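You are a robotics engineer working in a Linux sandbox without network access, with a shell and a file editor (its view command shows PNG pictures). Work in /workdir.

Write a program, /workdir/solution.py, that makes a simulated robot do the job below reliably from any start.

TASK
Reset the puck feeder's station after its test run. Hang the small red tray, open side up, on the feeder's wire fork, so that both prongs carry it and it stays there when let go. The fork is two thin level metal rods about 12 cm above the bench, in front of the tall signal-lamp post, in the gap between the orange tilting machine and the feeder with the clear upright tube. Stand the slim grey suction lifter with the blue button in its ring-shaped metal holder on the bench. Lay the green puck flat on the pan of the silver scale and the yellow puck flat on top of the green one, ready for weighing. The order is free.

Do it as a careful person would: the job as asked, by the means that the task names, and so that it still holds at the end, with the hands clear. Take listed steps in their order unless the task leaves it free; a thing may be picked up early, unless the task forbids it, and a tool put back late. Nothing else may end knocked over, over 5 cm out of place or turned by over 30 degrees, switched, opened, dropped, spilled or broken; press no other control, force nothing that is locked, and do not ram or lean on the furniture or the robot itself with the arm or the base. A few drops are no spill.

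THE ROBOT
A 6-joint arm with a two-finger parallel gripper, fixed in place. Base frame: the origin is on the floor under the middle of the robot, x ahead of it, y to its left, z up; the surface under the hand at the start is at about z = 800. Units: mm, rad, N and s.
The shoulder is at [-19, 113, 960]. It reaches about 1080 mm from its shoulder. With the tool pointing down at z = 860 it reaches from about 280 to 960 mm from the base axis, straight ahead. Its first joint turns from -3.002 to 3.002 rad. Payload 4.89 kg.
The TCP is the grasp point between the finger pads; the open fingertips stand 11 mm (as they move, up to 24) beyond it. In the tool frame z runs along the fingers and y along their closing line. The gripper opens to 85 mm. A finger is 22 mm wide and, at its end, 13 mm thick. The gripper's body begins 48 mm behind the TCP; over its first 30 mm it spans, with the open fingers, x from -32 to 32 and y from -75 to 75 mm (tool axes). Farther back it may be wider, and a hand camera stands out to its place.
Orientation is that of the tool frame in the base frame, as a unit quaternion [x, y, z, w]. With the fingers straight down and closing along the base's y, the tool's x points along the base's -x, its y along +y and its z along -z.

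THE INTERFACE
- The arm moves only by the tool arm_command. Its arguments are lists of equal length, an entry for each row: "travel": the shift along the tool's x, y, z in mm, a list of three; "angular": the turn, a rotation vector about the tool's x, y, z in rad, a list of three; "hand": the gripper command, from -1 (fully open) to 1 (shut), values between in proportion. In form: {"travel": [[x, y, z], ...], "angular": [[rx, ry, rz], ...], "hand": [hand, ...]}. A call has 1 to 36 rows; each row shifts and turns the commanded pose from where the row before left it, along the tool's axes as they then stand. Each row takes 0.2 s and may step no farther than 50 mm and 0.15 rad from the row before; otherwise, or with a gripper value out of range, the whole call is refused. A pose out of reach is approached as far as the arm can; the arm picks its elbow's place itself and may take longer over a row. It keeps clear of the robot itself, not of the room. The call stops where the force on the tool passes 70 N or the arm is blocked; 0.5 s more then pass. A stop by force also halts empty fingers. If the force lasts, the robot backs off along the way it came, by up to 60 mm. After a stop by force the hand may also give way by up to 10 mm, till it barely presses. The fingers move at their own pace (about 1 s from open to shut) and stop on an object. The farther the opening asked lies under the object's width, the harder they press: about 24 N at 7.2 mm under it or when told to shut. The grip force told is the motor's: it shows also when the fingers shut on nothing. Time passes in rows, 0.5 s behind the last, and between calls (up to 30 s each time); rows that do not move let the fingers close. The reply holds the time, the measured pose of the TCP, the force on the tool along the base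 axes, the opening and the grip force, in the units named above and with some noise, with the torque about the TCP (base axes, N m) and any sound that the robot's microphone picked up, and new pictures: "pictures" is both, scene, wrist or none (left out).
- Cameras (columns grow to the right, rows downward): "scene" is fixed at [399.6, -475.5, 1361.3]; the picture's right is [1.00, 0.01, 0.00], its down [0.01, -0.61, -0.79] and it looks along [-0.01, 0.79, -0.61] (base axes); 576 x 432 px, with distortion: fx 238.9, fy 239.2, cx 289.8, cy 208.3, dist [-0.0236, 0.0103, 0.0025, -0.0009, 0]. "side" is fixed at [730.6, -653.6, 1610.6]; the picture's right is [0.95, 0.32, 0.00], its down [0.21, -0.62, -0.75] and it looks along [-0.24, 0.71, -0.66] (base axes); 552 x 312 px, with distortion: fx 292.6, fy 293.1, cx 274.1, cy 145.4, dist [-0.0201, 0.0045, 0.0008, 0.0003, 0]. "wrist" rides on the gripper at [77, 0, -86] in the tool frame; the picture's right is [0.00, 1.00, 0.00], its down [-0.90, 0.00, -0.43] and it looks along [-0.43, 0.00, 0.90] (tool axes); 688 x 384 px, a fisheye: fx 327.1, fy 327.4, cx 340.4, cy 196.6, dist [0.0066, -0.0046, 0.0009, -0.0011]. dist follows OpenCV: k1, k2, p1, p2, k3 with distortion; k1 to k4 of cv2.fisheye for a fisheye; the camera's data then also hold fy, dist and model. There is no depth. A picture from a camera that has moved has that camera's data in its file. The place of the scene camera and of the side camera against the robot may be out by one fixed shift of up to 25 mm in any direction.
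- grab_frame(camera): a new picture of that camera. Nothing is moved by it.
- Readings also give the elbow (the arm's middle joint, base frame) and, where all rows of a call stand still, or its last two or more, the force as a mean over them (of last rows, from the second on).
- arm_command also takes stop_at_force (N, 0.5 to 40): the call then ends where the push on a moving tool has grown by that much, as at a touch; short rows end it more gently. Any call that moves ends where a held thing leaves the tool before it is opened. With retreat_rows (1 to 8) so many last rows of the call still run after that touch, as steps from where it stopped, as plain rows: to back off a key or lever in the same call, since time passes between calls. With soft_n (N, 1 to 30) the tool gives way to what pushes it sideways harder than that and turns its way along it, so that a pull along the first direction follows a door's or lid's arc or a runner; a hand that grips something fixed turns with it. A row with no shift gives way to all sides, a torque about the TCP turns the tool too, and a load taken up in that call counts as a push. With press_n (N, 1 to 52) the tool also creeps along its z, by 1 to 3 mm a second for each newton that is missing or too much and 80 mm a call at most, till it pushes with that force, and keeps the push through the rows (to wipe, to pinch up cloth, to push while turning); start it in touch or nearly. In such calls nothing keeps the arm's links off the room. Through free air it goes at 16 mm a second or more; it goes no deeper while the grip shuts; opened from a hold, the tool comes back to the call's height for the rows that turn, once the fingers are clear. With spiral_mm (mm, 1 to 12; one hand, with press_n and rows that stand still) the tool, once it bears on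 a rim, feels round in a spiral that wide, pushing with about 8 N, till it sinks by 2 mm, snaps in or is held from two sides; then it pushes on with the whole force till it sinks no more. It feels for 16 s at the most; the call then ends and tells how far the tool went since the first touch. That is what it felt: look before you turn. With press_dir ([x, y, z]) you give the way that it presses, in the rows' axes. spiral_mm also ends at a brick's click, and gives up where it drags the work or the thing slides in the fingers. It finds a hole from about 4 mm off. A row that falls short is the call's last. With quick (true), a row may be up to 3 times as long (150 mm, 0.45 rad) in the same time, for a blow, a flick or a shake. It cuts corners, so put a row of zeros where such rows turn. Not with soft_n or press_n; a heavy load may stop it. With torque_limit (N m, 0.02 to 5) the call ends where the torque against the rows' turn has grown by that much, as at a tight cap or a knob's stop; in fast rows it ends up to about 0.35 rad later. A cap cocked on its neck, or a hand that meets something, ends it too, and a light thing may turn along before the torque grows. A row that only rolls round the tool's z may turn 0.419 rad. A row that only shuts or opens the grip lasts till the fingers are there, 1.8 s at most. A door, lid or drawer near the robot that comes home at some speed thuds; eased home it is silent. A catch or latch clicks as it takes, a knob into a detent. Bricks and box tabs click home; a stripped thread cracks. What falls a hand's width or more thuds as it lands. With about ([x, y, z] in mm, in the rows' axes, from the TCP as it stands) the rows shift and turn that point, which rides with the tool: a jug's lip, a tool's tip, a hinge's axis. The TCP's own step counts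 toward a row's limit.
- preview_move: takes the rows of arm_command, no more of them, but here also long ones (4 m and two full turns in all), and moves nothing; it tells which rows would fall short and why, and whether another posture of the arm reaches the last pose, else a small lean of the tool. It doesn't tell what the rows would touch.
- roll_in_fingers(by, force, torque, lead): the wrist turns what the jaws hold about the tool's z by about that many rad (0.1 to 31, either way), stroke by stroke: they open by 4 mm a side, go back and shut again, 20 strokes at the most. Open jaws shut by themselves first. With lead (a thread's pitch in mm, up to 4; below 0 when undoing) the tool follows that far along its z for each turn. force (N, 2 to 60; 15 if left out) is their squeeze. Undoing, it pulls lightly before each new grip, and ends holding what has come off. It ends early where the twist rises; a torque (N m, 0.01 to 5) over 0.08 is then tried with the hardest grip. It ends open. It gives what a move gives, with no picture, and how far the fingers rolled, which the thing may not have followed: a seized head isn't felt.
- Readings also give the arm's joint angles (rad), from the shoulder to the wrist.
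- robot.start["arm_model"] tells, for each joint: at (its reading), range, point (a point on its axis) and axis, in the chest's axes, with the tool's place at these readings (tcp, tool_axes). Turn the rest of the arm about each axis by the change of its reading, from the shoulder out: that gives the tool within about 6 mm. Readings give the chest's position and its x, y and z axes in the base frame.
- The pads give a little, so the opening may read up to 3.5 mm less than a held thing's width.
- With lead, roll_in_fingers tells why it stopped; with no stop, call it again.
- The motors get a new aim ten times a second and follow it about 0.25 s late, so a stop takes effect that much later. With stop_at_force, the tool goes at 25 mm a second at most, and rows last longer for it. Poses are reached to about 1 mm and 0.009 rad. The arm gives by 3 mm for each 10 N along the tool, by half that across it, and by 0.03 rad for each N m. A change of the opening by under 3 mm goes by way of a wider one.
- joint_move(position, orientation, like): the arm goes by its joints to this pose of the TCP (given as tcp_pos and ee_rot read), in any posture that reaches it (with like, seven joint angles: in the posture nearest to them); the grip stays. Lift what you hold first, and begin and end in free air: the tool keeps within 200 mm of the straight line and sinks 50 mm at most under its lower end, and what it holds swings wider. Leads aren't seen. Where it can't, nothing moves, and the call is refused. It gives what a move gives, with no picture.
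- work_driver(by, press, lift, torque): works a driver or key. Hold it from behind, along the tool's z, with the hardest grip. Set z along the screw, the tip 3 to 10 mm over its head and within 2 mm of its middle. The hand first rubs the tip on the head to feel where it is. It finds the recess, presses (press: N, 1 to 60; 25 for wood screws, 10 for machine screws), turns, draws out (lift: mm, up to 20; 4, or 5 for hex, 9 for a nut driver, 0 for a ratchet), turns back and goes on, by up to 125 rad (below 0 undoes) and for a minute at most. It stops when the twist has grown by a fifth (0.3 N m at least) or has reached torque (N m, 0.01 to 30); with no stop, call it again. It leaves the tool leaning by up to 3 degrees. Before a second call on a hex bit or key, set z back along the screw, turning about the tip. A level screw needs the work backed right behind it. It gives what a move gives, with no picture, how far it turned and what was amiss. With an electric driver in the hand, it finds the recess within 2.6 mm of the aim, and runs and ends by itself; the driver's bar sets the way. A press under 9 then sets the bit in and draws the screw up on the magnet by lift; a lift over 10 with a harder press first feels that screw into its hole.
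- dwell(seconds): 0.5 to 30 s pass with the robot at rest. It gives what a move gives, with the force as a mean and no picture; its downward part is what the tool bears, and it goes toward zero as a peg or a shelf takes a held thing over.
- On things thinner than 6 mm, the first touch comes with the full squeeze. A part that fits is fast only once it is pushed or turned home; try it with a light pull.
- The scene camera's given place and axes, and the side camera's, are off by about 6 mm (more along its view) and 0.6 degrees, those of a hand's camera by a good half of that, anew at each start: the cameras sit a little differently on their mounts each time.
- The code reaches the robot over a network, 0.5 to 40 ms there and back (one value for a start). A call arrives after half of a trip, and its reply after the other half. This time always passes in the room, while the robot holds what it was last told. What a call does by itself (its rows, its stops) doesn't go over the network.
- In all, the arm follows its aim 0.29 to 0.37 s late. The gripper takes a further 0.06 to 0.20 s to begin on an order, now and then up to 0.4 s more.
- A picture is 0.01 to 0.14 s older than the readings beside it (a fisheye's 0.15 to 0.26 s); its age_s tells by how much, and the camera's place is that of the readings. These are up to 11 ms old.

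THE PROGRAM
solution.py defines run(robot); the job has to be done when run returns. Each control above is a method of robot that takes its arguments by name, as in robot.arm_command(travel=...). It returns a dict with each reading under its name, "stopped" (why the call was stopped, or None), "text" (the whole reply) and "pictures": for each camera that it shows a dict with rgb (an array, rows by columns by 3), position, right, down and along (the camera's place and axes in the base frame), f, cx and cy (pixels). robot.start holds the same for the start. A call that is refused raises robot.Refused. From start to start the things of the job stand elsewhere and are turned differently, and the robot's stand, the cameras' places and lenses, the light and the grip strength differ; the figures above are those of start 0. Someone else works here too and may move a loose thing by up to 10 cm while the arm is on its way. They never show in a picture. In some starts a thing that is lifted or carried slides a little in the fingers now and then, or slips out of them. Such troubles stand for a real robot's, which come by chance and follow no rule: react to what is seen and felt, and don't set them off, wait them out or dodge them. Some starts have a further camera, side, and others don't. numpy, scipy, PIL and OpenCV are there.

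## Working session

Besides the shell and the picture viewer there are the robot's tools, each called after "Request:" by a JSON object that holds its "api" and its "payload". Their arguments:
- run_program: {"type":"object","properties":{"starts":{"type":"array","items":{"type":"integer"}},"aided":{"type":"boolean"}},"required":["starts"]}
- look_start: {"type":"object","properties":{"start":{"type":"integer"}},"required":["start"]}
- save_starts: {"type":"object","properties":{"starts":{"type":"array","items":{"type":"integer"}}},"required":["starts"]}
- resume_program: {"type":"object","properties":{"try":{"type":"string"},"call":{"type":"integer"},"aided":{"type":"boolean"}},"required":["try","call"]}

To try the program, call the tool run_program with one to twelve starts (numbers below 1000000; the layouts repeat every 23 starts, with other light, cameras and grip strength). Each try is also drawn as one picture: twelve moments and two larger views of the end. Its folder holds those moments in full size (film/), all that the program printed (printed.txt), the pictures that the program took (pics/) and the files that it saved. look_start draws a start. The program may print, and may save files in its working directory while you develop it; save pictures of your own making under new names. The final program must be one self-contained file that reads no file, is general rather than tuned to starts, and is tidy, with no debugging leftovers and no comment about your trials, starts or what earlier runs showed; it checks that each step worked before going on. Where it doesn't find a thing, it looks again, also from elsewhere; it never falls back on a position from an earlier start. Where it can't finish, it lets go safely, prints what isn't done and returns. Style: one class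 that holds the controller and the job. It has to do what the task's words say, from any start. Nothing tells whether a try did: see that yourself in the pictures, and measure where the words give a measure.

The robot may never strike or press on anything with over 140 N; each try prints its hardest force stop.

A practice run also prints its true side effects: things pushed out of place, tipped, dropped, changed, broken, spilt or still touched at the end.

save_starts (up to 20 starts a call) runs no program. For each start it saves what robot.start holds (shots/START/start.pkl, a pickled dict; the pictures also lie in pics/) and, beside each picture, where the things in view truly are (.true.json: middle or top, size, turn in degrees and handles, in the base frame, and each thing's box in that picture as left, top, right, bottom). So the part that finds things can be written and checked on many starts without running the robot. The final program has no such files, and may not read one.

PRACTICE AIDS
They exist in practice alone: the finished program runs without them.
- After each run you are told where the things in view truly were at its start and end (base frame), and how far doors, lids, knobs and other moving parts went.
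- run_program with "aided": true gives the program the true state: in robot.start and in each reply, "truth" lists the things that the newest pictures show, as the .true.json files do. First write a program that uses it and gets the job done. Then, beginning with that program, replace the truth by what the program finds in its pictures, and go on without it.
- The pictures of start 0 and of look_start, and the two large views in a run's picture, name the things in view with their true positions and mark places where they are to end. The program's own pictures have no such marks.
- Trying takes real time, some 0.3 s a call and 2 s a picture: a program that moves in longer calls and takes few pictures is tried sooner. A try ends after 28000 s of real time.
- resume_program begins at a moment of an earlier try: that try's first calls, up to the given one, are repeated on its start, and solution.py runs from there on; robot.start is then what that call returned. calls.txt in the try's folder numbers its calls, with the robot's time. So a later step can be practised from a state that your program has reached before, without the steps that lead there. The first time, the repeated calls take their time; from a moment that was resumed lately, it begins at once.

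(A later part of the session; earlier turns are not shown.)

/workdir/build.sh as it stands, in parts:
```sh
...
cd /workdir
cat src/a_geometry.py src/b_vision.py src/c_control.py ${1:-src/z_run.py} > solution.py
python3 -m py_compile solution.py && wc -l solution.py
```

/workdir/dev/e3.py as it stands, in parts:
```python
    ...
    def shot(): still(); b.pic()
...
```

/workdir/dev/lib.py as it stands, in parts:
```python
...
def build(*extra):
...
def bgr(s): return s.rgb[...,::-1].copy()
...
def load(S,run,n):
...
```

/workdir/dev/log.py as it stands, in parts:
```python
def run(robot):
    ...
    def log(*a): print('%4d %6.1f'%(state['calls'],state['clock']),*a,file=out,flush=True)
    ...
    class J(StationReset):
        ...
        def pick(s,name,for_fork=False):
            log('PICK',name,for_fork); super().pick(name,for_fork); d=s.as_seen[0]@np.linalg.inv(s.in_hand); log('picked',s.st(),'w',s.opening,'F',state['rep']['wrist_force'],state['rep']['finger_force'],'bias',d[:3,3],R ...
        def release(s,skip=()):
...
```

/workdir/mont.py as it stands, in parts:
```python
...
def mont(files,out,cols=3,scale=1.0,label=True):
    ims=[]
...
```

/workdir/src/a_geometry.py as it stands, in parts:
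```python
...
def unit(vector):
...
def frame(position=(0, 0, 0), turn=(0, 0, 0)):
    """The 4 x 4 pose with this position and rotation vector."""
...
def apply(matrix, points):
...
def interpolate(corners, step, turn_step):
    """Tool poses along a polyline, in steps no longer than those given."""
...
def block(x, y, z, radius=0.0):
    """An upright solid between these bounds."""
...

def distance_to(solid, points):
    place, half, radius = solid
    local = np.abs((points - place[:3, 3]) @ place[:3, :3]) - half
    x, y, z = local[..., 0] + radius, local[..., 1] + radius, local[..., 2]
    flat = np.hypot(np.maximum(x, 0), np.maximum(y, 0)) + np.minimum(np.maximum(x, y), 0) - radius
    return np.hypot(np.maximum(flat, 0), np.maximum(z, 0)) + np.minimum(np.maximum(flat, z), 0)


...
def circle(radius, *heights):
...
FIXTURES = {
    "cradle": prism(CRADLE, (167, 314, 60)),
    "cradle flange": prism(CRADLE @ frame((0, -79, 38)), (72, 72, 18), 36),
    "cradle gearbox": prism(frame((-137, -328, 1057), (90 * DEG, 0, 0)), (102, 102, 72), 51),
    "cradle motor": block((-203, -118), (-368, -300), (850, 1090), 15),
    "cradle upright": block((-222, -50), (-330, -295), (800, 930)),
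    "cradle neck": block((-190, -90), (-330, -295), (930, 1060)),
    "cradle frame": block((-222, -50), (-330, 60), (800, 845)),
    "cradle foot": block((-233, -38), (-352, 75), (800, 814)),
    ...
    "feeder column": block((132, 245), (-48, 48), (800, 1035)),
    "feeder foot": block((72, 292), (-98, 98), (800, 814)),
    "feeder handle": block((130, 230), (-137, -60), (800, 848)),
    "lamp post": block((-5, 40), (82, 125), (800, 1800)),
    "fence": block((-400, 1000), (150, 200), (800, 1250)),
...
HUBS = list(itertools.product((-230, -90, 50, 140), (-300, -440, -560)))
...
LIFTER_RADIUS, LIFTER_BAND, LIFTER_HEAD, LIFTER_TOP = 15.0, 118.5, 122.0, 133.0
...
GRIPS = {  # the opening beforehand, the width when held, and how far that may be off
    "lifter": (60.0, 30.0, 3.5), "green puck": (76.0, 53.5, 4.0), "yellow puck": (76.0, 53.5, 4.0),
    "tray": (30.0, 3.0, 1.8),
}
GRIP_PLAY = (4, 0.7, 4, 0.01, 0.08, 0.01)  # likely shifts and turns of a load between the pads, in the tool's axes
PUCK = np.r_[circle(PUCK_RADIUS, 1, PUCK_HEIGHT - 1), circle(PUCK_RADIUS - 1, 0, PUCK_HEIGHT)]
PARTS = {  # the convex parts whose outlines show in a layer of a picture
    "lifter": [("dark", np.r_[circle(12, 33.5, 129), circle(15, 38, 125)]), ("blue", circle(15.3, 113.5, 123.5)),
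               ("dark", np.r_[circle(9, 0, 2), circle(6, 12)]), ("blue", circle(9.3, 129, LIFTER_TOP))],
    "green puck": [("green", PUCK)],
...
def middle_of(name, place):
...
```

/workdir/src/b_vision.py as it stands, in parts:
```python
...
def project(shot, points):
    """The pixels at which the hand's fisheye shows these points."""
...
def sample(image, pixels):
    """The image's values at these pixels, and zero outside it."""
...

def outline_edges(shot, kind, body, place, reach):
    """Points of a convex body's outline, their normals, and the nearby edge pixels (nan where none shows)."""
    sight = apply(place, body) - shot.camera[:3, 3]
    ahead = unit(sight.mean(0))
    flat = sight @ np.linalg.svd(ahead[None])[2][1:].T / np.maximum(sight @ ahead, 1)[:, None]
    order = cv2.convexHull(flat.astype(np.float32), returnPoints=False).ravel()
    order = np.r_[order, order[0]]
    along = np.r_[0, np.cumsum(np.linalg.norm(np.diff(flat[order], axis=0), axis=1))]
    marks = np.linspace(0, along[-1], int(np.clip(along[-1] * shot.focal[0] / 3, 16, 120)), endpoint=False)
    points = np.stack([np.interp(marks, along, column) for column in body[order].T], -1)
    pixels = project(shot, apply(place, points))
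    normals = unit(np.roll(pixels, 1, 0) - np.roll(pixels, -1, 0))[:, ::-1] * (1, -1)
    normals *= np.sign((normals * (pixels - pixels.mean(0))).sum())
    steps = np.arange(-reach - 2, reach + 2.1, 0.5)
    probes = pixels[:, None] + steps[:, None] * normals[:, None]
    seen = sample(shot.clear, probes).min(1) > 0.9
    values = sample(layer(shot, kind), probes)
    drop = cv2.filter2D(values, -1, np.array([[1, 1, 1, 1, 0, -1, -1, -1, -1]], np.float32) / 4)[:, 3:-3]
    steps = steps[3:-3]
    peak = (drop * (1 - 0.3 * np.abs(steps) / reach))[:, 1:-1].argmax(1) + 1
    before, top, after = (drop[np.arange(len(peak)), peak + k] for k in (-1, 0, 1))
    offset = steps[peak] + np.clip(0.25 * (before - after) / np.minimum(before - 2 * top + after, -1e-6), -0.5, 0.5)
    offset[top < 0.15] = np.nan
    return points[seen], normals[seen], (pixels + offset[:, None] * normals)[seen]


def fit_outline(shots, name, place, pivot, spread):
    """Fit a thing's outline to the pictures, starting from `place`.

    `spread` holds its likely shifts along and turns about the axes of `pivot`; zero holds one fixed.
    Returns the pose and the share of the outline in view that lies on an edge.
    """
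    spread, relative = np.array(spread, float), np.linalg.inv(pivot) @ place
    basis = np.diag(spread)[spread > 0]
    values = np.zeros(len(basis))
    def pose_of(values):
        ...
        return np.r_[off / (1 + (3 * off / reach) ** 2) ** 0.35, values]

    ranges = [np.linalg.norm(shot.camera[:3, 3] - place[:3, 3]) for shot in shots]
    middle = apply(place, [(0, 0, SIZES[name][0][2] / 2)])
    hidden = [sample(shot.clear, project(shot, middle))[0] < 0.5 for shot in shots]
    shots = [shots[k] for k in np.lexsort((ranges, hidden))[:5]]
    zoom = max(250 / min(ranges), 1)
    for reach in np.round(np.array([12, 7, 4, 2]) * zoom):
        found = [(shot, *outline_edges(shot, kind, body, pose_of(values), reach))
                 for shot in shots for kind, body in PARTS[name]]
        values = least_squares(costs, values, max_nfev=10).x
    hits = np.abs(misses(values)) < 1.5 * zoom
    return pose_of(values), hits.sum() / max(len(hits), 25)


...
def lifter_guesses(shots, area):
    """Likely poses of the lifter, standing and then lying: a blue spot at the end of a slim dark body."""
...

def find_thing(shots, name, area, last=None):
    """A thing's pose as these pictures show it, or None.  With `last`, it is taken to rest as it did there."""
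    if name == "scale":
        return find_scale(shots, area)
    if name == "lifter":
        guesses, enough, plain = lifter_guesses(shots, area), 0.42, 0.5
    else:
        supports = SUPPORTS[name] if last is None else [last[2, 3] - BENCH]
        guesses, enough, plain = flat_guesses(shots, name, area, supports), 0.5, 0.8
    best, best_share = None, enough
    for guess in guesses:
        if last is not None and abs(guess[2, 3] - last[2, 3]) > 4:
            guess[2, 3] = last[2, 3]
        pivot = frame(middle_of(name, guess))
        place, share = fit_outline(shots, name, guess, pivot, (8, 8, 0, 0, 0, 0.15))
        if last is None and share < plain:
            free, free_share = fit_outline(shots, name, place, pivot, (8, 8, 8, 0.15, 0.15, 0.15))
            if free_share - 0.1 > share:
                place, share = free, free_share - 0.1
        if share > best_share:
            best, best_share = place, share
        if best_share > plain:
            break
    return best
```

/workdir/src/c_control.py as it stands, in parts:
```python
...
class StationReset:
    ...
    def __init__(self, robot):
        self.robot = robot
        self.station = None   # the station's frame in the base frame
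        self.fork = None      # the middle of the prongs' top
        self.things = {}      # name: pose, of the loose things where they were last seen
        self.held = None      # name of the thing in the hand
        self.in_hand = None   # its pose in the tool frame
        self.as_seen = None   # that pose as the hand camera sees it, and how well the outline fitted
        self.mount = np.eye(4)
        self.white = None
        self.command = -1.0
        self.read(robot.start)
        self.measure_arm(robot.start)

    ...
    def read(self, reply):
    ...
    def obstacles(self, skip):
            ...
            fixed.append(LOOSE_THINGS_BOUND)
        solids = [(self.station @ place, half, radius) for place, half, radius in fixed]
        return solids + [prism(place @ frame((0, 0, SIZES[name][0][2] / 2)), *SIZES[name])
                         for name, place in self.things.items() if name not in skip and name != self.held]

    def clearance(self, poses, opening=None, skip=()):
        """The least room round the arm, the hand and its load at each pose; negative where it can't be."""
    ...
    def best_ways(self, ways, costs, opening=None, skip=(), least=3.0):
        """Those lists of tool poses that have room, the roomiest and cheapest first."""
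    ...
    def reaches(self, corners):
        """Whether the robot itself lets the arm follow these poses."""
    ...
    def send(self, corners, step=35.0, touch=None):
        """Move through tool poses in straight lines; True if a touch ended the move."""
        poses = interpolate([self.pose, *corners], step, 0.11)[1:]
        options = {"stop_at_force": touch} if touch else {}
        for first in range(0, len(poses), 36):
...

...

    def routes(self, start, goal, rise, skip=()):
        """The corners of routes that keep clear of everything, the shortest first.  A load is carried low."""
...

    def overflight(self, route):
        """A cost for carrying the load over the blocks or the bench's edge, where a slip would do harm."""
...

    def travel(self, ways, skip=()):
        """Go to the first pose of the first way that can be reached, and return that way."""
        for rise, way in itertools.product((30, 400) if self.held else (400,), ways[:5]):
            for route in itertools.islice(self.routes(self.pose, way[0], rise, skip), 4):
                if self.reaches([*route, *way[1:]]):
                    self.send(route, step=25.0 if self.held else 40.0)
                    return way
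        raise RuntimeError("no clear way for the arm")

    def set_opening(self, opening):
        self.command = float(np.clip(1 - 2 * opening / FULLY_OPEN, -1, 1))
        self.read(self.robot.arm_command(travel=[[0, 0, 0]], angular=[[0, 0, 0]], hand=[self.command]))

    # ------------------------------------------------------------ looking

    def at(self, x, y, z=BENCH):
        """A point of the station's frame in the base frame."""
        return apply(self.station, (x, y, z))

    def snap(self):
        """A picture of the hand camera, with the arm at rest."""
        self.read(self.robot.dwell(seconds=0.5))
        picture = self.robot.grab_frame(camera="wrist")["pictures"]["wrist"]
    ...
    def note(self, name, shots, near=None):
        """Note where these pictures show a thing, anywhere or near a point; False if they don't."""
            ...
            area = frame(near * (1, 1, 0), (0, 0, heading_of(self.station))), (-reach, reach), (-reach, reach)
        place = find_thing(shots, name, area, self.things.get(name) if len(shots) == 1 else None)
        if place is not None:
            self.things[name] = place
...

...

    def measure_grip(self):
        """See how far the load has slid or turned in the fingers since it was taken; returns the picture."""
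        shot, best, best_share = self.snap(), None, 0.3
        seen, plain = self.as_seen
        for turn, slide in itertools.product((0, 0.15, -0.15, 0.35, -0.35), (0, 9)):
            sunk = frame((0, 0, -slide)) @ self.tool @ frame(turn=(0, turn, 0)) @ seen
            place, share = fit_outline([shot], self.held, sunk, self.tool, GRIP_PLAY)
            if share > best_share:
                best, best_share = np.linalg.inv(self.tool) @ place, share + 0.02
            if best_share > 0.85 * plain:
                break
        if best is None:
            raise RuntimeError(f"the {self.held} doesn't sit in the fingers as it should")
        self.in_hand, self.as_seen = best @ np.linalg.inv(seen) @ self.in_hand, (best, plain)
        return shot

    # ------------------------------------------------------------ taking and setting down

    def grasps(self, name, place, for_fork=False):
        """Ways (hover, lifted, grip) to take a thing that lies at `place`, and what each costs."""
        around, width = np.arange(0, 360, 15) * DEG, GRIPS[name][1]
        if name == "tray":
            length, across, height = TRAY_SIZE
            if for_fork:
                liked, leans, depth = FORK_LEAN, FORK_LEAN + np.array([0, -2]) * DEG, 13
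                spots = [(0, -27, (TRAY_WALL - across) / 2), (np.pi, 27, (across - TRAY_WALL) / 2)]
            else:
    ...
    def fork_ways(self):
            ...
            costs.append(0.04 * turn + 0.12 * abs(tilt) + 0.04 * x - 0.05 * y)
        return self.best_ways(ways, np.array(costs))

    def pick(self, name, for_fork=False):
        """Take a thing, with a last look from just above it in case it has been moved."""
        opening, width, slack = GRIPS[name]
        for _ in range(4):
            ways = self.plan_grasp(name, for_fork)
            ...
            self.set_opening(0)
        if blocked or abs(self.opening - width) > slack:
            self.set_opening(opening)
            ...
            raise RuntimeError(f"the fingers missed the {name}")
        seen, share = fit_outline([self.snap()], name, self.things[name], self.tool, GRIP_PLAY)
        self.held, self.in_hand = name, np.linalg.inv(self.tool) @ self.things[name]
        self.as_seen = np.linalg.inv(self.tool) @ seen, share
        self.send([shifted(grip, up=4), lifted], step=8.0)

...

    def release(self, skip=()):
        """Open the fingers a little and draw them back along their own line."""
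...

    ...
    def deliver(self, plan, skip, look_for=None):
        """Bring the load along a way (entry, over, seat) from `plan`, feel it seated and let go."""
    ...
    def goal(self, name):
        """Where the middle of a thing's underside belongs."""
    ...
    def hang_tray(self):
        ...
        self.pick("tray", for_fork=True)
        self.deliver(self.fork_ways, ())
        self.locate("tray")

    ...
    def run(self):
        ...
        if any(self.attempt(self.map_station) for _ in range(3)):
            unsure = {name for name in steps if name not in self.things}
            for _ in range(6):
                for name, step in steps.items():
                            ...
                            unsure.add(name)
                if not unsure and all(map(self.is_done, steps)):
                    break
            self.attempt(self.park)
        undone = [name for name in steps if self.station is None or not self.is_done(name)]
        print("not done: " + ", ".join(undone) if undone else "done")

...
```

View /tmp/m.png

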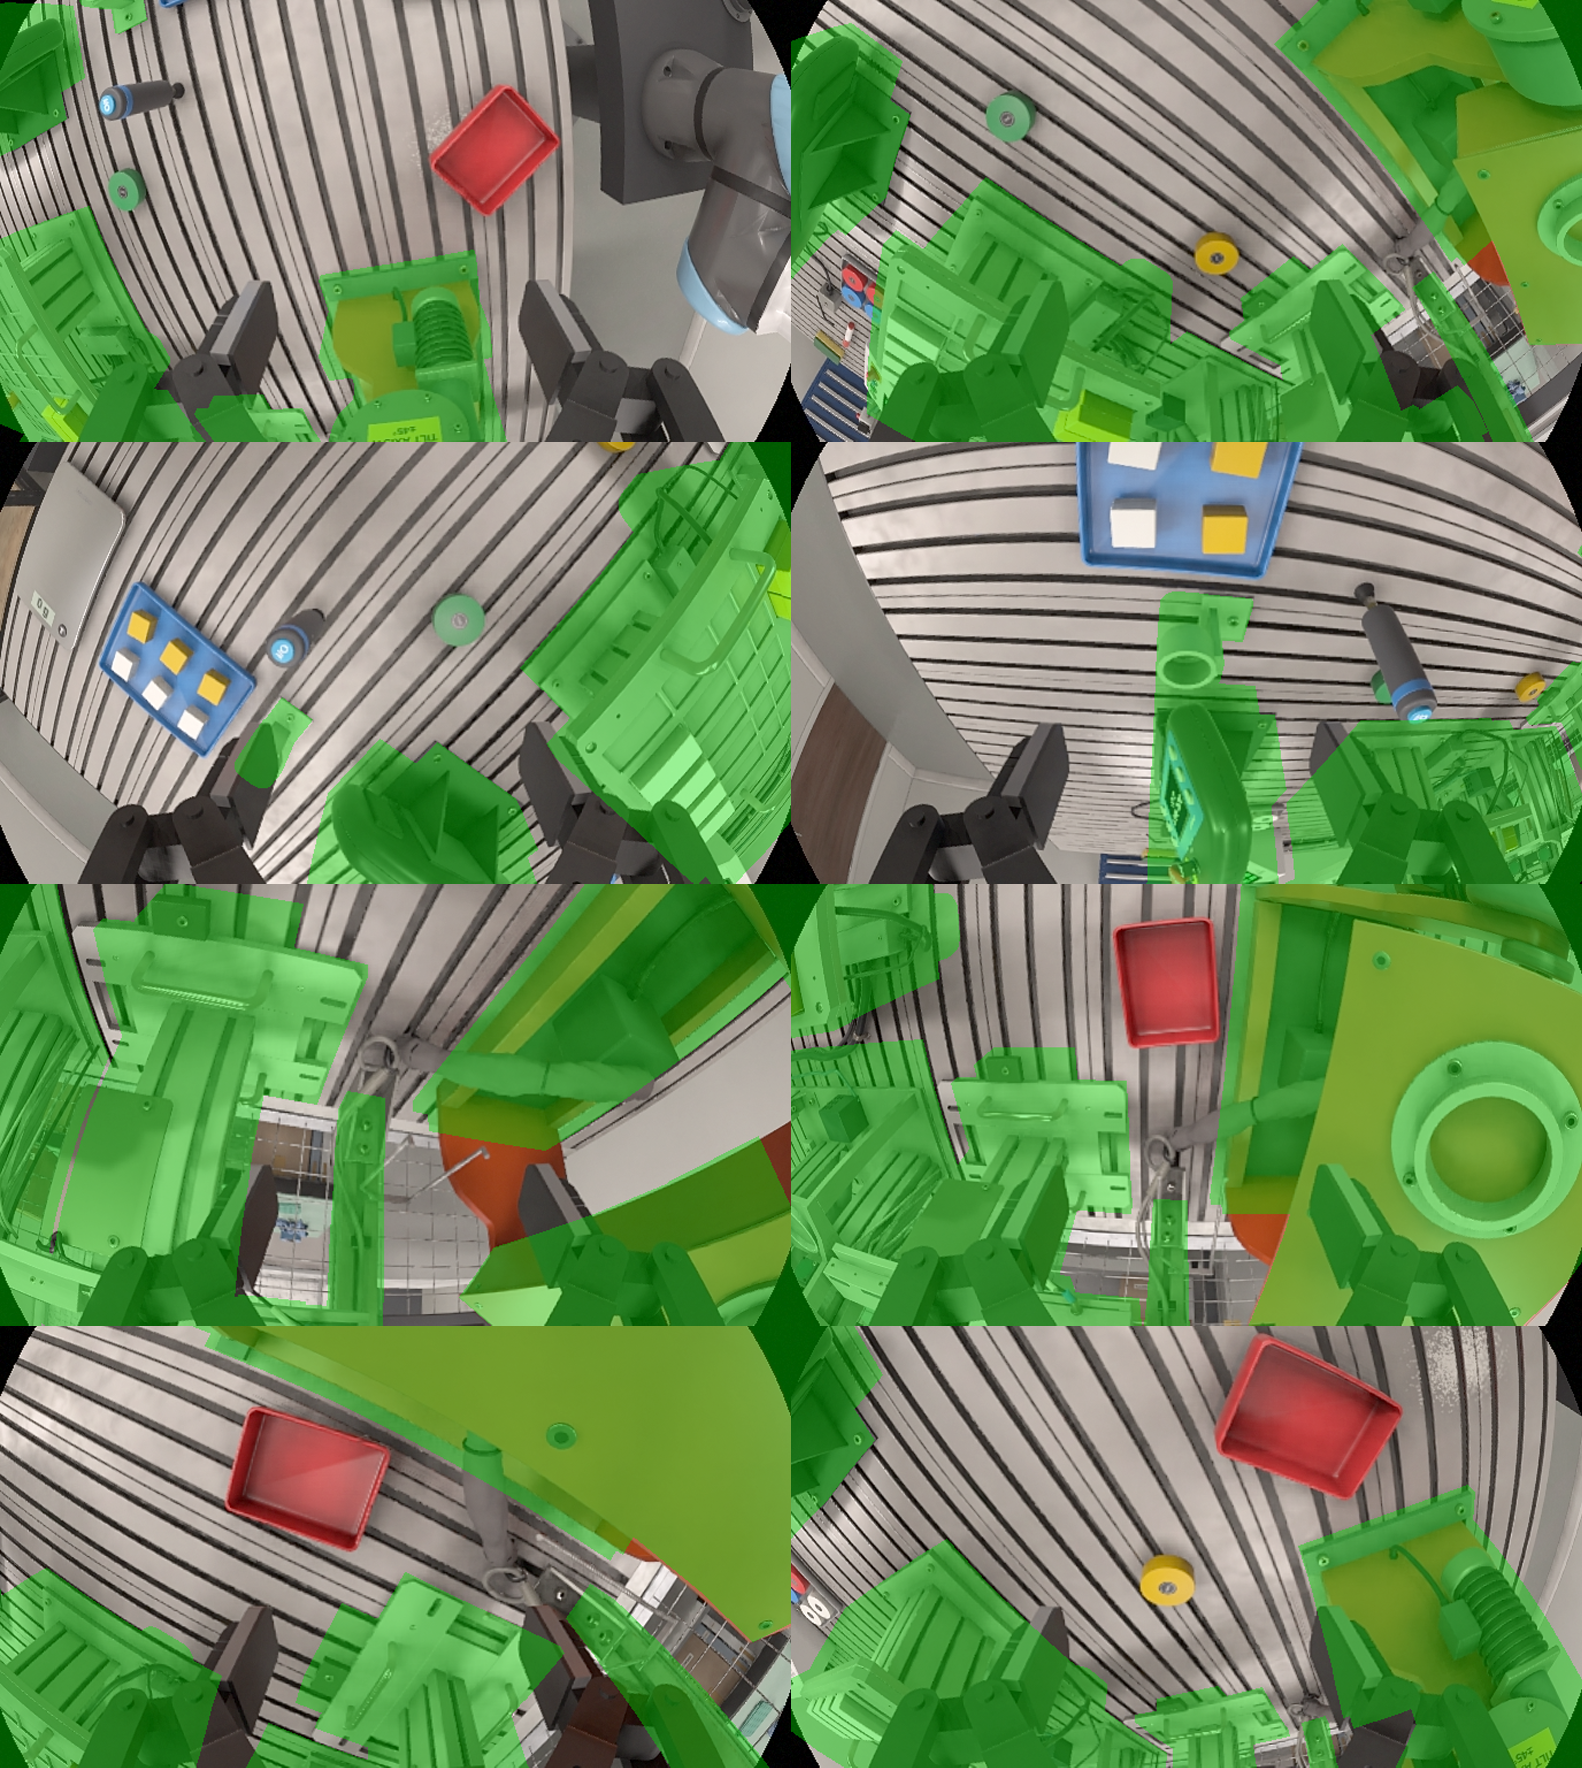

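```bash
cd /workdir && python3 - <<'E'
def rep(a,b):
    global s
    assert s.count(a)==1,(s.count(a),a)
    s=s.replace(a,b)
p='src/a_geometry.py'; s=open(p).read()
rep('''    "cradle frame":''','''    "cradle far upright": block((-222, -62), (25, 60), (800, 1060)),
    "cradle hose": block((-60, 40), (-20, 85), (800, 865), 20),
    "cradle frame":''')
rep('''block((72, 292), (-98, 98), (800, 814))''','''block((72, 312), (-98, 98), (800, 814))''')
rep('''    "lamp post":''','''    "fork": block((-32, 32), (-71, 78), (920, 931)),
    "lamp post":''')
rep('''PARTS = {''','''LIFTER_BODY = block((-14, 14), (-14, 14), (39, 124), 14)
PARTS = {''')
open(p,'w').write(s)

p='src/b_vision.py'; s=open(p).read()
rep('''def outline_edges(shot, kind, body, place, reach):
    """Points of a convex body's outline, their normals, and the nearby edge pixels (nan where none shows)."""''',
'''def in_sight(shot, points, screens):
    """Which points none of these solids hides from the camera."""
    rays = points[:, None] + unit(shot.camera[:3, 3] - points)[:, None] * np.geomspace(4, 140, 16)[:, None]
    return np.all([distance_to(solid, rays).min(1) > 0 for solid in screens], axis=0)


def outline_edges(shot, kind, body, place, reach, screens):
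    """Points of a convex body's outline, their normals, and the nearby edge pixels (nan where none shows)."""''')
rep('''    seen = sample(shot.clear, probes).min(1) > 0.9
''','''    seen = (sample(shot.clear, probes).min(1) > 0.9) & in_sight(shot, apply(place, points), screens)
''')
rep('''def fit_outline(shots, name, place, pivot, spread):''','''def fit_outline(shots, name, place, pivot, spread, screens=()):''')
rep('''        found = [(shot, *outline_edges(shot, kind, body, pose_of(values), reach))
''','''        own = [placed(pose_of(values), LIFTER_BODY)] if name == "lifter" else []
        found = [(shot, *outline_edges(shot, kind, body, pose_of(values), reach, [*screens, *own]))
''')
rep('''def find_thing(shots, name, area, last=None):''','''def find_thing(shots, name, area, screens, last=None):''')
rep('''(8, 8, 0, 0, 0, 0.15))''','''(8, 8, 0, 0, 0, 0.15), screens)''')
rep('''(8, 8, 8, 0.15, 0.15, 0.15))''','''(8, 8, 8, 0.15, 0.15, 0.15), screens)''')
open(p,'w').write(s)

p='src/a_geometry.py'; s=open(p).read()
rep('''def distance_to(''','''def placed(place, solid):
    """A solid that is given in the frame `place`, in the base frame."""
    return (place @ solid[0], *solid[1:])


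def distance_to(''')
open(p,'w').write(s)

p='src/c_control.py'; s=open(p).read()
rep('''        solids = [(self.station @ place, half, radius) for place, half, radius in fixed]
''','''        solids = [placed(self.station, solid) for solid in fixed]
''')
rep('''        place = find_thing(shots, name, area, self.things.get(name) if len(shots) == 1 else None)
''','''        screens = [placed(self.station, FIXTURES["holder"])]
        place = find_thing(shots, name, area, screens, self.things.get(name) if len(shots) == 1 else None)
''')
open(p,'w').write(s)
E
cat > dev/e21.py <<'E'
import sys,time; sys.path.insert(0,'/workdir/dev')
from lib import *
S=build(); np.set_printoptions(suppress=True,precision=1,linewidth=200)
fo=S.fit_outline; sh_=[]
def f2(*a):
    r=fo(*a); sh_.append(float(round(r[1],2))); return r
S.fit_outline=f2
for n,seat in ((0,18),(1,14),(4,14),(7,14),(11,14),(13,14)):
    j,sh=load(S,'013',n)
    for tag,shots,near,last in (('survey',sh[:11],None,None),('hover',sh[11:12],1,1),('seated',sh[seat:seat+2],1,None),('absent',sh[seat:seat+2],j.at(-60,-640),None),('absent2',sh[-1:]+sh[-2:-1],j.at(-100,-800),None)):
        j.things=dict(shots[0].things); sh_.clear(); t=time.time()
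        if near is 1: near=S.middle_of('lifter',j.things['lifter'])
        ok=j.note('lifter',shots,near); tr=[t_ for s in shots for t_ in s.truth if t_['name']=='suction lifter']
        print(n,tag,ok,sh_,S.apply(j.things['lifter'],(0,0,64.5))-tr[0]['centre'] if ok and tr else '','%.1fs'%(time.time()-t))
E
python3 dev/e21.py 2>&1 | grep -v Warn
```

```text
  if near is 1: near=S.middle_of('lifter',j.things['lifter'])
0 survey True [0.59] [-0.8 -0.6  0.5] 1.8s
0 hover True [0.6] [-2.1 -1.   0.5] 0.3s
0 seated True [0.55] [-0.9 -0.1  0.5] 0.4s
0 absent False [0.11, 0.22, 0.11, 0.16, 0.14, 0.15, 0.2, 0.24, 0.2, 0.19, 0.14, 0.13]  4.8s
0 absent2 False [0.25, 0.34, 0.16, 0.23, 0.27, 0.28, 0.19, 0.16, 0.14, 0.18, 0.22, 0.23]  4.3s
1 survey True [0.62] [0.5 0.3 0.5] 1.6s
1 hover True [0.28, 0.58] [ 0.3 -1.2  0.5] 0.4s
1 seated True [0.58] [-0.1 -0.1  0.5] 0.4s
1 absent False [0.13, 0.16, 0.22, 0.25, 0.1, 0.09, 0.2, 0.24, 0.12, 0.17, 0.14, 0.19]  4.8s
1 absent2 False [0.16, 0.25, 0.16, 0.2, 0.14, 0.19, 0.14, 0.14, 0.15, 0.18, 0.19, 0.23]  5.2s
4 survey True [0.55] [ 0.9 -0.2  0.5] 1.5s
4 hover True [0.45, 0.62] [-0.1  1.   0.5] 0.4s
4 seated True [0.61] [1.6 0.8 0.5] 0.3s
4 absent False [0.13, 0.14, 0.1, 0.09, 0.13, 0.15, 0.14, 0.22, 0.13, 0.15, 0.13, 0.14]  4.2s
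4 absent2 False [0.21, 0.21, 0.21, 0.21, 0.27, 0.28, 0.14, 0.21, 0.18, 0.23, 0.19, 0.18]  4.2s
7 survey True [0.64] [-1.   0.   0.5] 1.5s
7 hover True [0.27, 0.54] [-2.   0.4  0.5] 0.4s
7 seated True [0.6] [-1.2 -0.3  0.5] 0.4s
7 absent False [0.11, 0.12, 0.11, 0.16, 0.11, 0.15, 0.12, 0.12, 0.19, 0.21, 0.32, 0.41]  4.4s
7 absent2 False [0.08, 0.15, 0.17, 0.2, 0.12, 0.2, 0.17, 0.22, 0.24, 0.23, 0.16, 0.16]  4.7s
11 survey True [0.61] [0.7 0.1 0.5] 1.5s
11 hover True [0.57] [-0.8  0.3  0.5] 0.3s
11 seated True [0.63] [-0.   0.6  0.5] 0.5s
11 absent False [0.16, 0.16, 0.07, 0.11, 0.08, 0.13, 0.17, 0.17, 0.14, 0.16, 0.13, 0.19]  5.0s
11 absent2 False [0.19, 0.19, 0.1, 0.17, 0.12, 0.14, 0.14, 0.18, 0.24, 0.23, 0.17, 0.17]  4.9s
13 survey True [0.61] [ 0.5 -0.1  0.5] 1.7s
13 hover True [0.55] [-1.6  0.7  0.5] 0.3s
13 seated True [0.45, 0.55, 0.08, 0.15, 0.6] [ 0.2 -0.3  0.5] 1.8s
13 absent False [0.1, 0.12, 0.1, 0.14, 0.09, 0.2, 0.18, 0.31, 0.17, 0.17, 0.14, 0.18]  4.8s
13 absent2 False [0.14, 0.2, 0.1, 0.14, 0.12, 0.15, 0.19, 0.19, 0.22, 0.23, 0.26, 0.33]  5.0s
```

```bash
cd /workdir && cat > dev/e22.py <<'E'
import sys,time; sys.path.insert(0,'/workdir/dev')
from lib import *
S=build()
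def draw(S,j,s,name,P,R=70,Z=3):
    c=S.project(s,S.middle_of(name,P)); x0,y0=int(np.clip(c[0]-R,0,688-2*R)),int(np.clip(c[1]-R,0,384-2*R))
    im=cv2.resize((255*(bgr(s)[y0:y0+2*R,x0:x0+2*R]/255.)**0.7).astype(np.uint8),None,fx=Z,fy=Z,interpolation=cv2.INTER_CUBIC)
    scr=[S.placed(j.station,S.FIXTURES['holder'])]+([S.placed(P,S.LIFTER_BODY)] if name=='lifter' else [])
    for kind,body in S.PARTS[name]:
        pts,nm,ed=S.outline_edges(s,kind,body,P,3,scr); px=S.project(s,S.apply(P,pts)); off=((px-ed)*nm).sum(1)
        for p,o in zip(px,off):
            cv2.circle(im,tuple(int(v) for v in (p-(x0,y0)+0.5)*Z),1,(0,255,0) if abs(o)<1.5 else (0,0,255) if np.isnan(o) else (0,255,255),-1)
    return im
if __name__=='__main__':
    ims=[]
    for n,seat in ((0,18),(13,14)):
        j,sh=load(S,'013',n)
        for k,kk,R,Z in ((4,12,70,3),(11,12,105,2),(seat,seat+2,70,3),(seat+1,seat+2,70,3)): ims.append(draw(S,j,sh[k],'lifter',sh[kk].things['lifter'],R,Z))
    mont(ims,'/tmp/m.png',4)
E
python3 dev/e22.py
```

```text
(no output)
```

View /tmp/m.png

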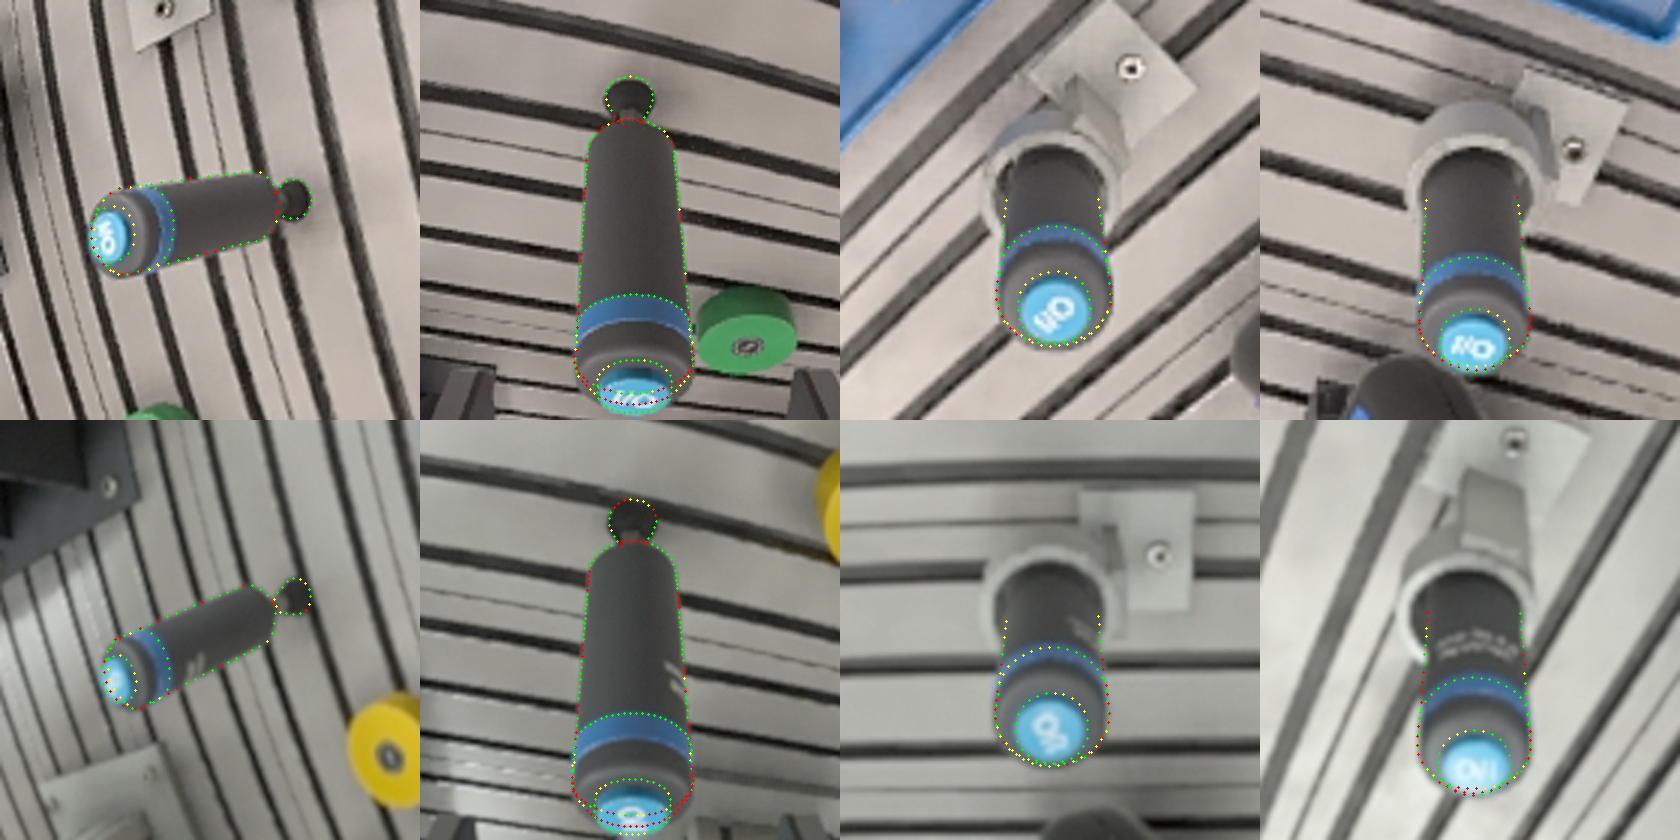

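```bash
cd /workdir && python3 - <<'E'
def rep(a,b):
    global s
    assert s.count(a)==1,(s.count(a),a)
    s=s.replace(a,b)
p='src/a_geometry.py'; s=open(p).read()
rep('(39, 124), 14)','(39, 129), 14)')
rep('circle(9.3, 129, LIFTER_TOP)','circle(9.1, 131.5, LIFTER_TOP)')
rep('circle(15.3, 113.5, 123.5)','circle(15.3, 113.5, 122)')
open(p,'w').write(s)
E
python3 dev/e21.py 2>&1 | grep -v 'Warn\|near is' | cut -c1-110
```

```text
0 survey True [0.62] [-0.6 -0.5  0.5] 1.7s
0 hover True [0.61] [-2.4 -1.1  0.5] 0.2s
0 seated True [0.72] [-0.6 -0.4  0.5] 0.3s
0 absent False [0.14, 0.22, 0.09, 0.1, 0.13, 0.16, 0.17, 0.24, 0.2, 0.22, 0.13, 0.11]  4.8s
0 absent2 False [0.27, 0.32, 0.19, 0.22, 0.3, 0.31, 0.2, 0.17, 0.16, 0.18, 0.23, 0.23]  4.4s
1 survey True [0.72] [0.8 0.4 0.5] 1.6s
1 hover True [0.6] [-0.2 -1.9  0.5] 0.3s
1 seated True [0.73] [ 0.4 -0.   0.5] 0.4s
1 absent False [0.13, 0.16, 0.23, 0.21, 0.08, 0.07, 0.18, 0.25, 0.12, 0.14, 0.12, 0.18]  4.9s
1 absent2 False [0.2, 0.21, 0.18, 0.2, 0.15, 0.2, 0.17, 0.18, 0.18, 0.2, 0.23, 0.22]  4.7s
4 survey True [0.59] [ 0.8 -0.1  0.5] 1.6s
4 hover True [0.59] [-0.7  1.3  0.5] 0.3s
4 seated True [0.76] [1.7 0.5 0.5] 0.4s
4 absent False [0.1, 0.15, 0.12, 0.14, 0.14, 0.2, 0.16, 0.22, 0.13, 0.16, 0.12, 0.15]  4.8s
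4 absent2 False [0.18, 0.22, 0.18, 0.21, 0.28, 0.27, 0.21, 0.2, 0.15, 0.17, 0.19, 0.19]  5.0s
7 survey True [0.69] [-1.1  0.2  0.5] 1.8s
7 hover True [0.31, 0.57] [-2.2  0.5  0.5] 0.5s
7 seated True [0.74] [-1.  -0.7  0.5] 0.3s
7 absent False [0.19, 0.21, 0.12, 0.12, 0.08, 0.1, 0.14, 0.14, 0.17, 0.23, 0.31, 0.45]  4.8s
7 absent2 False [0.14, 0.25, 0.14, 0.19, 0.17, 0.19, 0.17, 0.21, 0.19, 0.24, 0.18, 0.16]  5.6s
11 survey True [0.64] [0.6 0.  0.5] 1.8s
11 hover True [0.57] [-1.6  0.1  0.5] 0.2s
11 seated True [0.7] [0.1 0.4 0.5] 0.4s
11 absent False [0.08, 0.19, 0.08, 0.09, 0.1, 0.15, 0.16, 0.17, 0.16, 0.18, 0.12, 0.13]  5.0s
11 absent2 False [0.2, 0.22, 0.11, 0.19, 0.12, 0.13, 0.19, 0.16, 0.22, 0.21, 0.18, 0.17]  5.0s
13 survey True [0.65] [0.4 0.  0.5] 1.6s
13 hover True [0.59] [-2.   0.8  0.5] 0.3s
13 seated True [0.52] [-0.1 -2.9 -7.5] 0.4s
13 absent False [0.11, 0.12, 0.13, 0.17, 0.12, 0.19, 0.18, 0.26, 0.22, 0.18, 0.18, 0.21]  4.6s
13 absent2 False [0.11, 0.19, 0.1, 0.13, 0.08, 0.15, 0.18, 0.18, 0.21, 0.21, 0.26, 0.37]  5.0s
```

```bash
cd /workdir && cat > dev/e23.py <<'E'
import sys,time; sys.path.insert(0,'/workdir/dev')
from lib import *
S=build(); np.set_printoptions(suppress=True,precision=2,linewidth=200)
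D=[]
for n in (0,1,4,7,11,13):
    j,sh=load(S,'013',n); tr=[t for t in sh[11].truth if t['name']=='suction lifter'][0]
    P=S.frame(np.r_[tr['centre'][:2],800]); D.append((j,sh,P))
def parts(p):
    return [("dark", np.r_[S.circle(p[0], p[1], 129), S.circle(p[2], p[3], 125)]), ("blue", S.circle(15.3, p[4], 122)),
               ("dark", np.r_[S.circle(p[5], 0, 2), S.circle(6, 12)]), ("blue", S.circle(p[6], p[7]-1, p[7]))]
p=np.array([12,33.5,15,38,113.5,9,9.1,133.])
for it in range(3):
    obs=[]
    for j,sh,P in D:
        for s in [sh[k] for k in (4,6,7,8,11,12)]:
            for i,(kind,body) in enumerate(parts(p)):
                pts,nm,ed=S.outline_edges(s,kind,body,P,4,[S.placed(P,S.LIFTER_BODY)])
                if len(pts):
                    off=((S.project(s,S.apply(P,pts))-ed)*nm).sum(1); rng=np.linalg.norm(S.apply(P,pts)-s.camera[:3,3],axis=1)
                    rad=S.unit(pts*(1,1,0)); px=S.project(s,S.apply(P,pts))
                    dr=((S.project(s,S.apply(P,pts+rad))-px)*nm).sum(1); dz=((S.project(s,S.apply(P,pts+(0,0,1)))-px)*nm).sum(1)
                    obs+= [(i,z,o,a,b) for z,o,a,b in zip(pts[:,2],off,dr,dz) if np.isfinite(o)]
    obs=np.array(obs)
    for i,lo,hi in ((0,0,35),(0,35,40),(0,40,120),(0,120,130),(1,100,115),(2,-1,3),(3,120,140)):
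        m=(obs[:,0]==i)&(obs[:,1]>=lo)&(obs[:,1]<hi); o=obs[m]
        r=S.least_squares(lambda x:np.r_[o[:,2]+o[:,3]*x[0]+o[:,4]*x[1],x*0.5],[0,0.],loss='cauchy',f_scale=0.7); print(i,lo,hi,m.sum(),'dr,dz',r.x)
    break
E
python3 dev/e23.py
```

```text
0 0 35 66 dr,dz [ 0.75 -0.72]
0 35 40 252 dr,dz [ 0.2  -1.34]
0 40 120 796 dr,dz [0.09 0.09]
0 120 130 185 dr,dz [0.44 1.44]
1 100 115 470 dr,dz [ 0.73 -0.98]
2 -1 3 316 dr,dz [ 0.64 -0.81]
3 120 140 465 dr,dz [ 0.12 -0.21]
```

```bash
cd /workdir && python3 - <<'E'
def rep(a,b):
    global s
    assert s.count(a)==1,(s.count(a),a)
    s=s.replace(a,b)
p='src/a_geometry.py'; s=open(p).read()
rep('''[("dark", np.r_[circle(12, 33.5, 129), circle(15, 38, 125)]), ("blue", circle(15.3, 113.5, 122)),
               ("dark", np.r_[circle(9, 0, 2), circle(6, 12)]), ("blue", circle(9.1, 131.5, LIFTER_TOP))],''',
'''[("dark", np.r_[circle(12.5, 33, 129.5), circle(15.1, 36.5, 126)]), ("blue", circle(15.8, 112.5, 122)),
               ("dark", np.r_[circle(9.7, 0, 2), circle(6, 12)]), ("blue", circle(9.2, 132, LIFTER_TOP))],''')
open(p,'w').write(s)
p='src/b_vision.py'; s=open(p).read()
rep('''        if last is None and share < plain:''','''        if last is None and share < 0.85:''')
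rep('''lifter_guesses(shots, area), 0.42, 0.5''','''lifter_guesses(shots, area), 0.42, 0.55''')
open(p,'w').write(s)
E
sed -i 's/,(.absent.,sh.*None)):$/):/' dev/e21.py; python3 dev/e21.py 2>&1 | grep -v 'Warn\|near is' | cut -c1-110
```

```text
0 survey True [0.67, 0.66] [-0.4 -0.5  0.5] 2.5s
0 hover True [0.63] [-0.7 -0.6  0.5] 0.2s
0 seated True [0.71, 0.73] [-0.3 -0.5  0.5] 0.7s
1 survey True [0.7, 0.7] [0.9 0.4 0.5] 2.4s
1 hover True [0.44, 0.62] [ 0.7 -0.3  0.5] 0.4s
1 seated True [0.73, 0.72] [0.7 0.1 0.5] 0.7s
4 survey True [0.6, 0.62] [ 0.9 -0.1  0.5] 2.7s
4 hover True [0.62] [0.  1.  0.5] 0.3s
4 seated True [0.7, 0.71] [1.9 0.2 0.5] 0.8s
7 survey True [0.7, 0.72] [-0.7 -0.4  0.5] 2.2s
7 hover True [0.33, 0.58] [-0.8 -0.3  0.5] 0.4s
7 seated True [0.67, 0.68] [-0.9 -1.   0.5] 0.8s
11 survey True [0.66, 0.68] [0.8 0.2 0.5] 2.2s
11 hover True [0.57] [0.  0.5 0.5] 0.2s
11 seated True [0.68, 0.68] [0.4 0.4 0.5] 0.8s
13 survey True [0.65, 0.68] [0.4 0.  0.5] 2.3s
13 hover True [0.59] [-0.5  0.   0.5] 0.2s
13 seated True [0.44, 0.7] [ 0.4 -1.1 -0.8] 0.7s
```

```bash
cd /workdir && python3 - <<'E'
def rep(a,b):
    global s
    assert s.count(a)==1,(s.count(a),a)
    s=s.replace(a,b)
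def between(a,b,new):
    global s
    i=s.index(a); k=s.index(b,i); s=s[:i]+new+s[k:]
p='src/c_control.py'; s=open(p).read()
between('    def routes(','    def overflight(','''    def drafts(self, start, goal, rise):
        """The corners of routes, straight or by a hub, at several heights; with a load also low ones that climb late."""
        floors = {max(start[2], goal[2]), start[2]} if self.held else {max(start[2], goal[2])}
        hubs, middle = [self.at(*hub)[:2] for hub in HUBS], (start + goal) / 2
        yield [start, goal]
        for height in [floor + step for floor in floors for step in (0, 25, 60, 120, 200, 300, 400) if step <= rise]:
            first, last = np.r_[start[:2], height, start[3:]], np.r_[goal[:2], height, goal[3:]]
            turns = [[np.r_[hub, height, pose[3:]] for pose in poses]
                     for hub in hubs for poses in ([middle], [start, goal])]
            for via in [[], *turns]:
                if len(via) == 1:
                    yield [start, *via, goal]
                if height > goal[2] - 15:
                    yield [start, first, *via, last, goal]
                    continue
                for short in (0, 80, 160):
                    foot = last + np.r_[short * unit([first, *via][-1][:2] - last[:2]), 0, 0, 0]
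                    yield [start, first, *via, foot, np.r_[foot[:2], goal[2:]], goal]

    def routes(self, start, goal, rise, skip=()):
        """The corners of routes that keep clear of everything, the best first."""
        ends, tight = np.minimum(self.clearance([start, goal], skip=skip), 20) - 3, []
        for route in sorted(self.drafts(start, goal, rise), key=self.route_cost):
            poses = interpolate(route, 15, 0.08)
            room = self.clearance(poses, skip=skip)
            gone = np.linalg.norm((poses[:, None] - [start, goal]) * (1, 1, 1, 150, 150), axis=2)
            if (room > np.minimum((ends + 0.06 * gone).min(1), 20)).all():
                yield route[1:]
            elif (room > np.minimum((ends + 0.02 * gone).min(1), 8)).all():
                tight.append(route[1:])
        yield from tight

    def route_cost(self, route):
        """Short routes are best; a load is carried low, where a slip does the least harm."""
        route = np.array(route)
        lengths = np.linalg.norm(np.diff(route, axis=0) * (1, 1, 1, 120, 120), axis=1)
        if not self.held:
            return lengths.sum()
        heights = (route[1:, 2] + route[:-1, 2]) / 2 - route[:, 2].min()
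        return lengths @ (1 + heights / 50) + self.overflight(route)

''')
between('    def travel(','    def set_opening(','''    def travel(self, ways, skip=()):
        """Go to the first pose of the first way that can be reached, and return that way."""
        for rise, way in itertools.product((30, 400) if self.held else (400,), ways[:5]):
            for route in itertools.islice(self.routes(self.pose, way[0], rise, skip), 4):
                if self.reaches([*route, *way[1:]]):
                    self.follow(route, skip)
                    return way
        raise RuntimeError("no clear way for the arm")

    def follow(self, route, skip):
        """Move along a route: briskly in the open, slowly and by feel where it is narrow."""
        step = 25.0 if self.held else 40.0
        poses = interpolate([self.pose, *route], step, 0.11)
        narrow = self.clearance(poses[1:], skip=skip) < 18
        for by_feel, rows in itertools.groupby(range(len(narrow)), narrow.__getitem__):
            rows = list(rows)
            if self.send(poses[1:][rows], step + 5, touch=8 if by_feel else None):
                passed = np.linalg.norm((poses[rows] - self.pose) * (1, 1, 1, 150, 150), axis=1).argmin()
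                self.send(poses[rows[:max(passed, 1)]][::-1][:2], 10.0)
                raise RuntimeError("something is in the way")

''')
rep('''        poses = interpolate([self.pose, *corners], step, 0.11)[1:]
''','''        poses = interpolate([self.pose, *corners], step, 0.13)[1:]
''')
between('    def measure_grip(','    # ------------------------------------------------------------ taking','''    def measure_grip(self):
        """See how far the load has slid or turned in the fingers since it was taken; returns the picture."""
        shot, best, best_share = self.snap(), None, 0.3
        for turn, slide in itertools.product((0, 0.15, -0.15, 0.35, -0.35), (0, 9)):
            sunk = frame((0, 0, -slide)) @ self.tool @ frame(turn=(0, turn, 0)) @ self.in_hand
            place, share = fit_outline([shot], self.held, sunk, self.tool, GRIP_PLAY)
            if share > best_share:
                best, best_share = place, share + 0.02
            if best_share > 0.85 * self.grip_share:
                break
        if best is None:
            raise RuntimeError(f"the {self.held} doesn't sit in the fingers as it should")
        self.in_hand = np.linalg.inv(self.tool @ self.grip_bias) @ best
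        return shot

    def check_grip(self, name):
        """Whether the shut fingers hold a thing as planned; this picture is what later ones are compared with."""
        _, width, slack = GRIPS[name]
        if abs(self.opening - width) > slack:
            return False
        place = self.things[name]
        seen, self.grip_share = fit_outline([self.snap()], name, place, self.tool, GRIP_PLAY)
        self.grip_bias = np.linalg.inv(self.tool) @ seen @ np.linalg.inv(place) @ self.tool
        return self.grip_share > 0.5 and np.linalg.norm(self.grip_bias[:3, 3]) < 6

''')
rep('''        self.as_seen = None   # that pose as the hand camera sees it, and how well the outline fitted
''','''        self.grip_bias = np.eye(4)  # by which the hand camera sees a load off its true pose
        self.grip_share = 1.0       # of the load's outline that showed when it was taken
''')
rep('''        opening, width, slack = GRIPS[name]
        for _ in range(4):''','''        opening = GRIPS[name][0]
        for _ in range(4):''')
rep('''        if blocked or abs(self.opening - width) > slack:''','''        if blocked or not self.check_grip(name):''')
rep('''        seen, share = fit_outline([self.snap()], name, self.things[name], self.tool, GRIP_PLAY)
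''','')
rep('''        self.as_seen = np.linalg.inv(self.tool) @ seen, share
''','')
rep('''        return self.best_ways(ways, np.array(costs))''','''        return self.best_ways(ways, np.array(costs), skip=("fork",))''')
rep('''self.deliver(self.fork_ways, ())''','''self.deliver(self.fork_ways, ("fork",))''')
rep('''            unsure = {name for name in steps if name not in self.things}
            for _ in range(6):''','''            unsure, inspected = {name for name in steps if name not in self.things}, False
            for _ in range(8):''')
rep('''                if not unsure and all(map(self.is_done, steps)):
                    break
''','''                if not unsure and all(map(self.is_done, steps)):
                    if inspected:
                        break
                    unsure, inspected = {"lifter", "tray", "yellow puck"}, True
''')
open(p,'w').write(s)
p='dev/log.py'; s=open(p).read()
rep("d=s.as_seen[0]@np.linalg.inv(s.in_hand); log(","d=s.grip_bias; log(")
rep("s.as_seen[1])","s.grip_share)")
rep('''        def release(''','''        def check_grip(s,name):
            r=super().check_grip(name)
            if not r: log('BAD GRIP w',s.opening,s.grip_share,s.grip_bias[:3,3])
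            return r
        def release(''')
open(p,'w').write(s)
E
cat dev/e12.py
```

```text
# kinematic dry run of all layouts with true poses
import sys,time; sys.path.insert(0,'dev')
from lib import *
S=build(); D=S.DEG
np.set_printoptions(suppress=True,linewidth=200)
def setup(n):
    j=fake(S,n); T=tab2.truth(n); a=S.heading_of(j.station); pk=['green puck','yellow puck']
    for t in T:
        c=t.get('centre',t.get('top')); P=lambda yaw:S.frame((c[0],c[1],800),(0,0,yaw*D))
        if t['name']=='catch tray': j.things['tray']=P(t['yaw']+90)
        if t['name']=='suction lifter': j.things['lifter']=P(0)
        if t['name']=='puck': j.things[pk.pop()]=P(0)
        if t['name']=='bench scale pan':
            j.things['scale']=P(t['yaw'])@S.frame((0,-18,0)); j.things['block tray']=P(t['yaw'])@S.frame((235,-38,0))
    j.fork=j.at(0,0,925); j.log=[]; j.pose=np.r_[j.at(-250,-660,1100),a,0]; j.tool=S.tool_frame(j.pose)
    def send(c,step=35,touch=None):
        if j.held and step==25 and np.linalg.norm(c[-1][:3]-j.pose[:3])>20: j.log.append('z%d/o%d'%(max(p[2] for p in c),j.overflight([j.pose,*c])/80))
        j.pose=np.array(c[-1]); j.tool=S.tool_frame(j.pose); return False
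    j.send=send
    def so(o): j.opening=o if o>0 else S.GRIPS[j.cur][1]
    j.set_opening=so; j.snap=lambda:None; j.note=lambda *a:True; j.measure_grip=lambda:None; j.find_fork=lambda:None
    j.lower=lambda seat,slack=5:(send([seat]),True)[1]
    pick=j.pick
    def pk_(name,for_fork=False):
        j.cur=name; pick(name,for_fork); j.log.append('%s l%d'%(name[:2],round(j.pose[4]/D)))
    j.pick=pk_
    rel=j.release
    def rel_(skip=()):
        j.log.append('c%d'%j.clearance([j.pose],skip=skip)[0]); rel(skip)
    j.release=rel_
    class Refused(Exception): pass
    j.robot.Refused=Refused; j.map_station=lambda:None
    return j
if __name__=='__main__':
  for n in map(int,sys.argv[1:]) if len(sys.argv)>1 else range(23):
    j=setup(n); t=time.time(); print(n,len(j.things),end=' '); j.run(); print('   ',' '.join(j.log),'%.0fs'%(time.time()-t))
```

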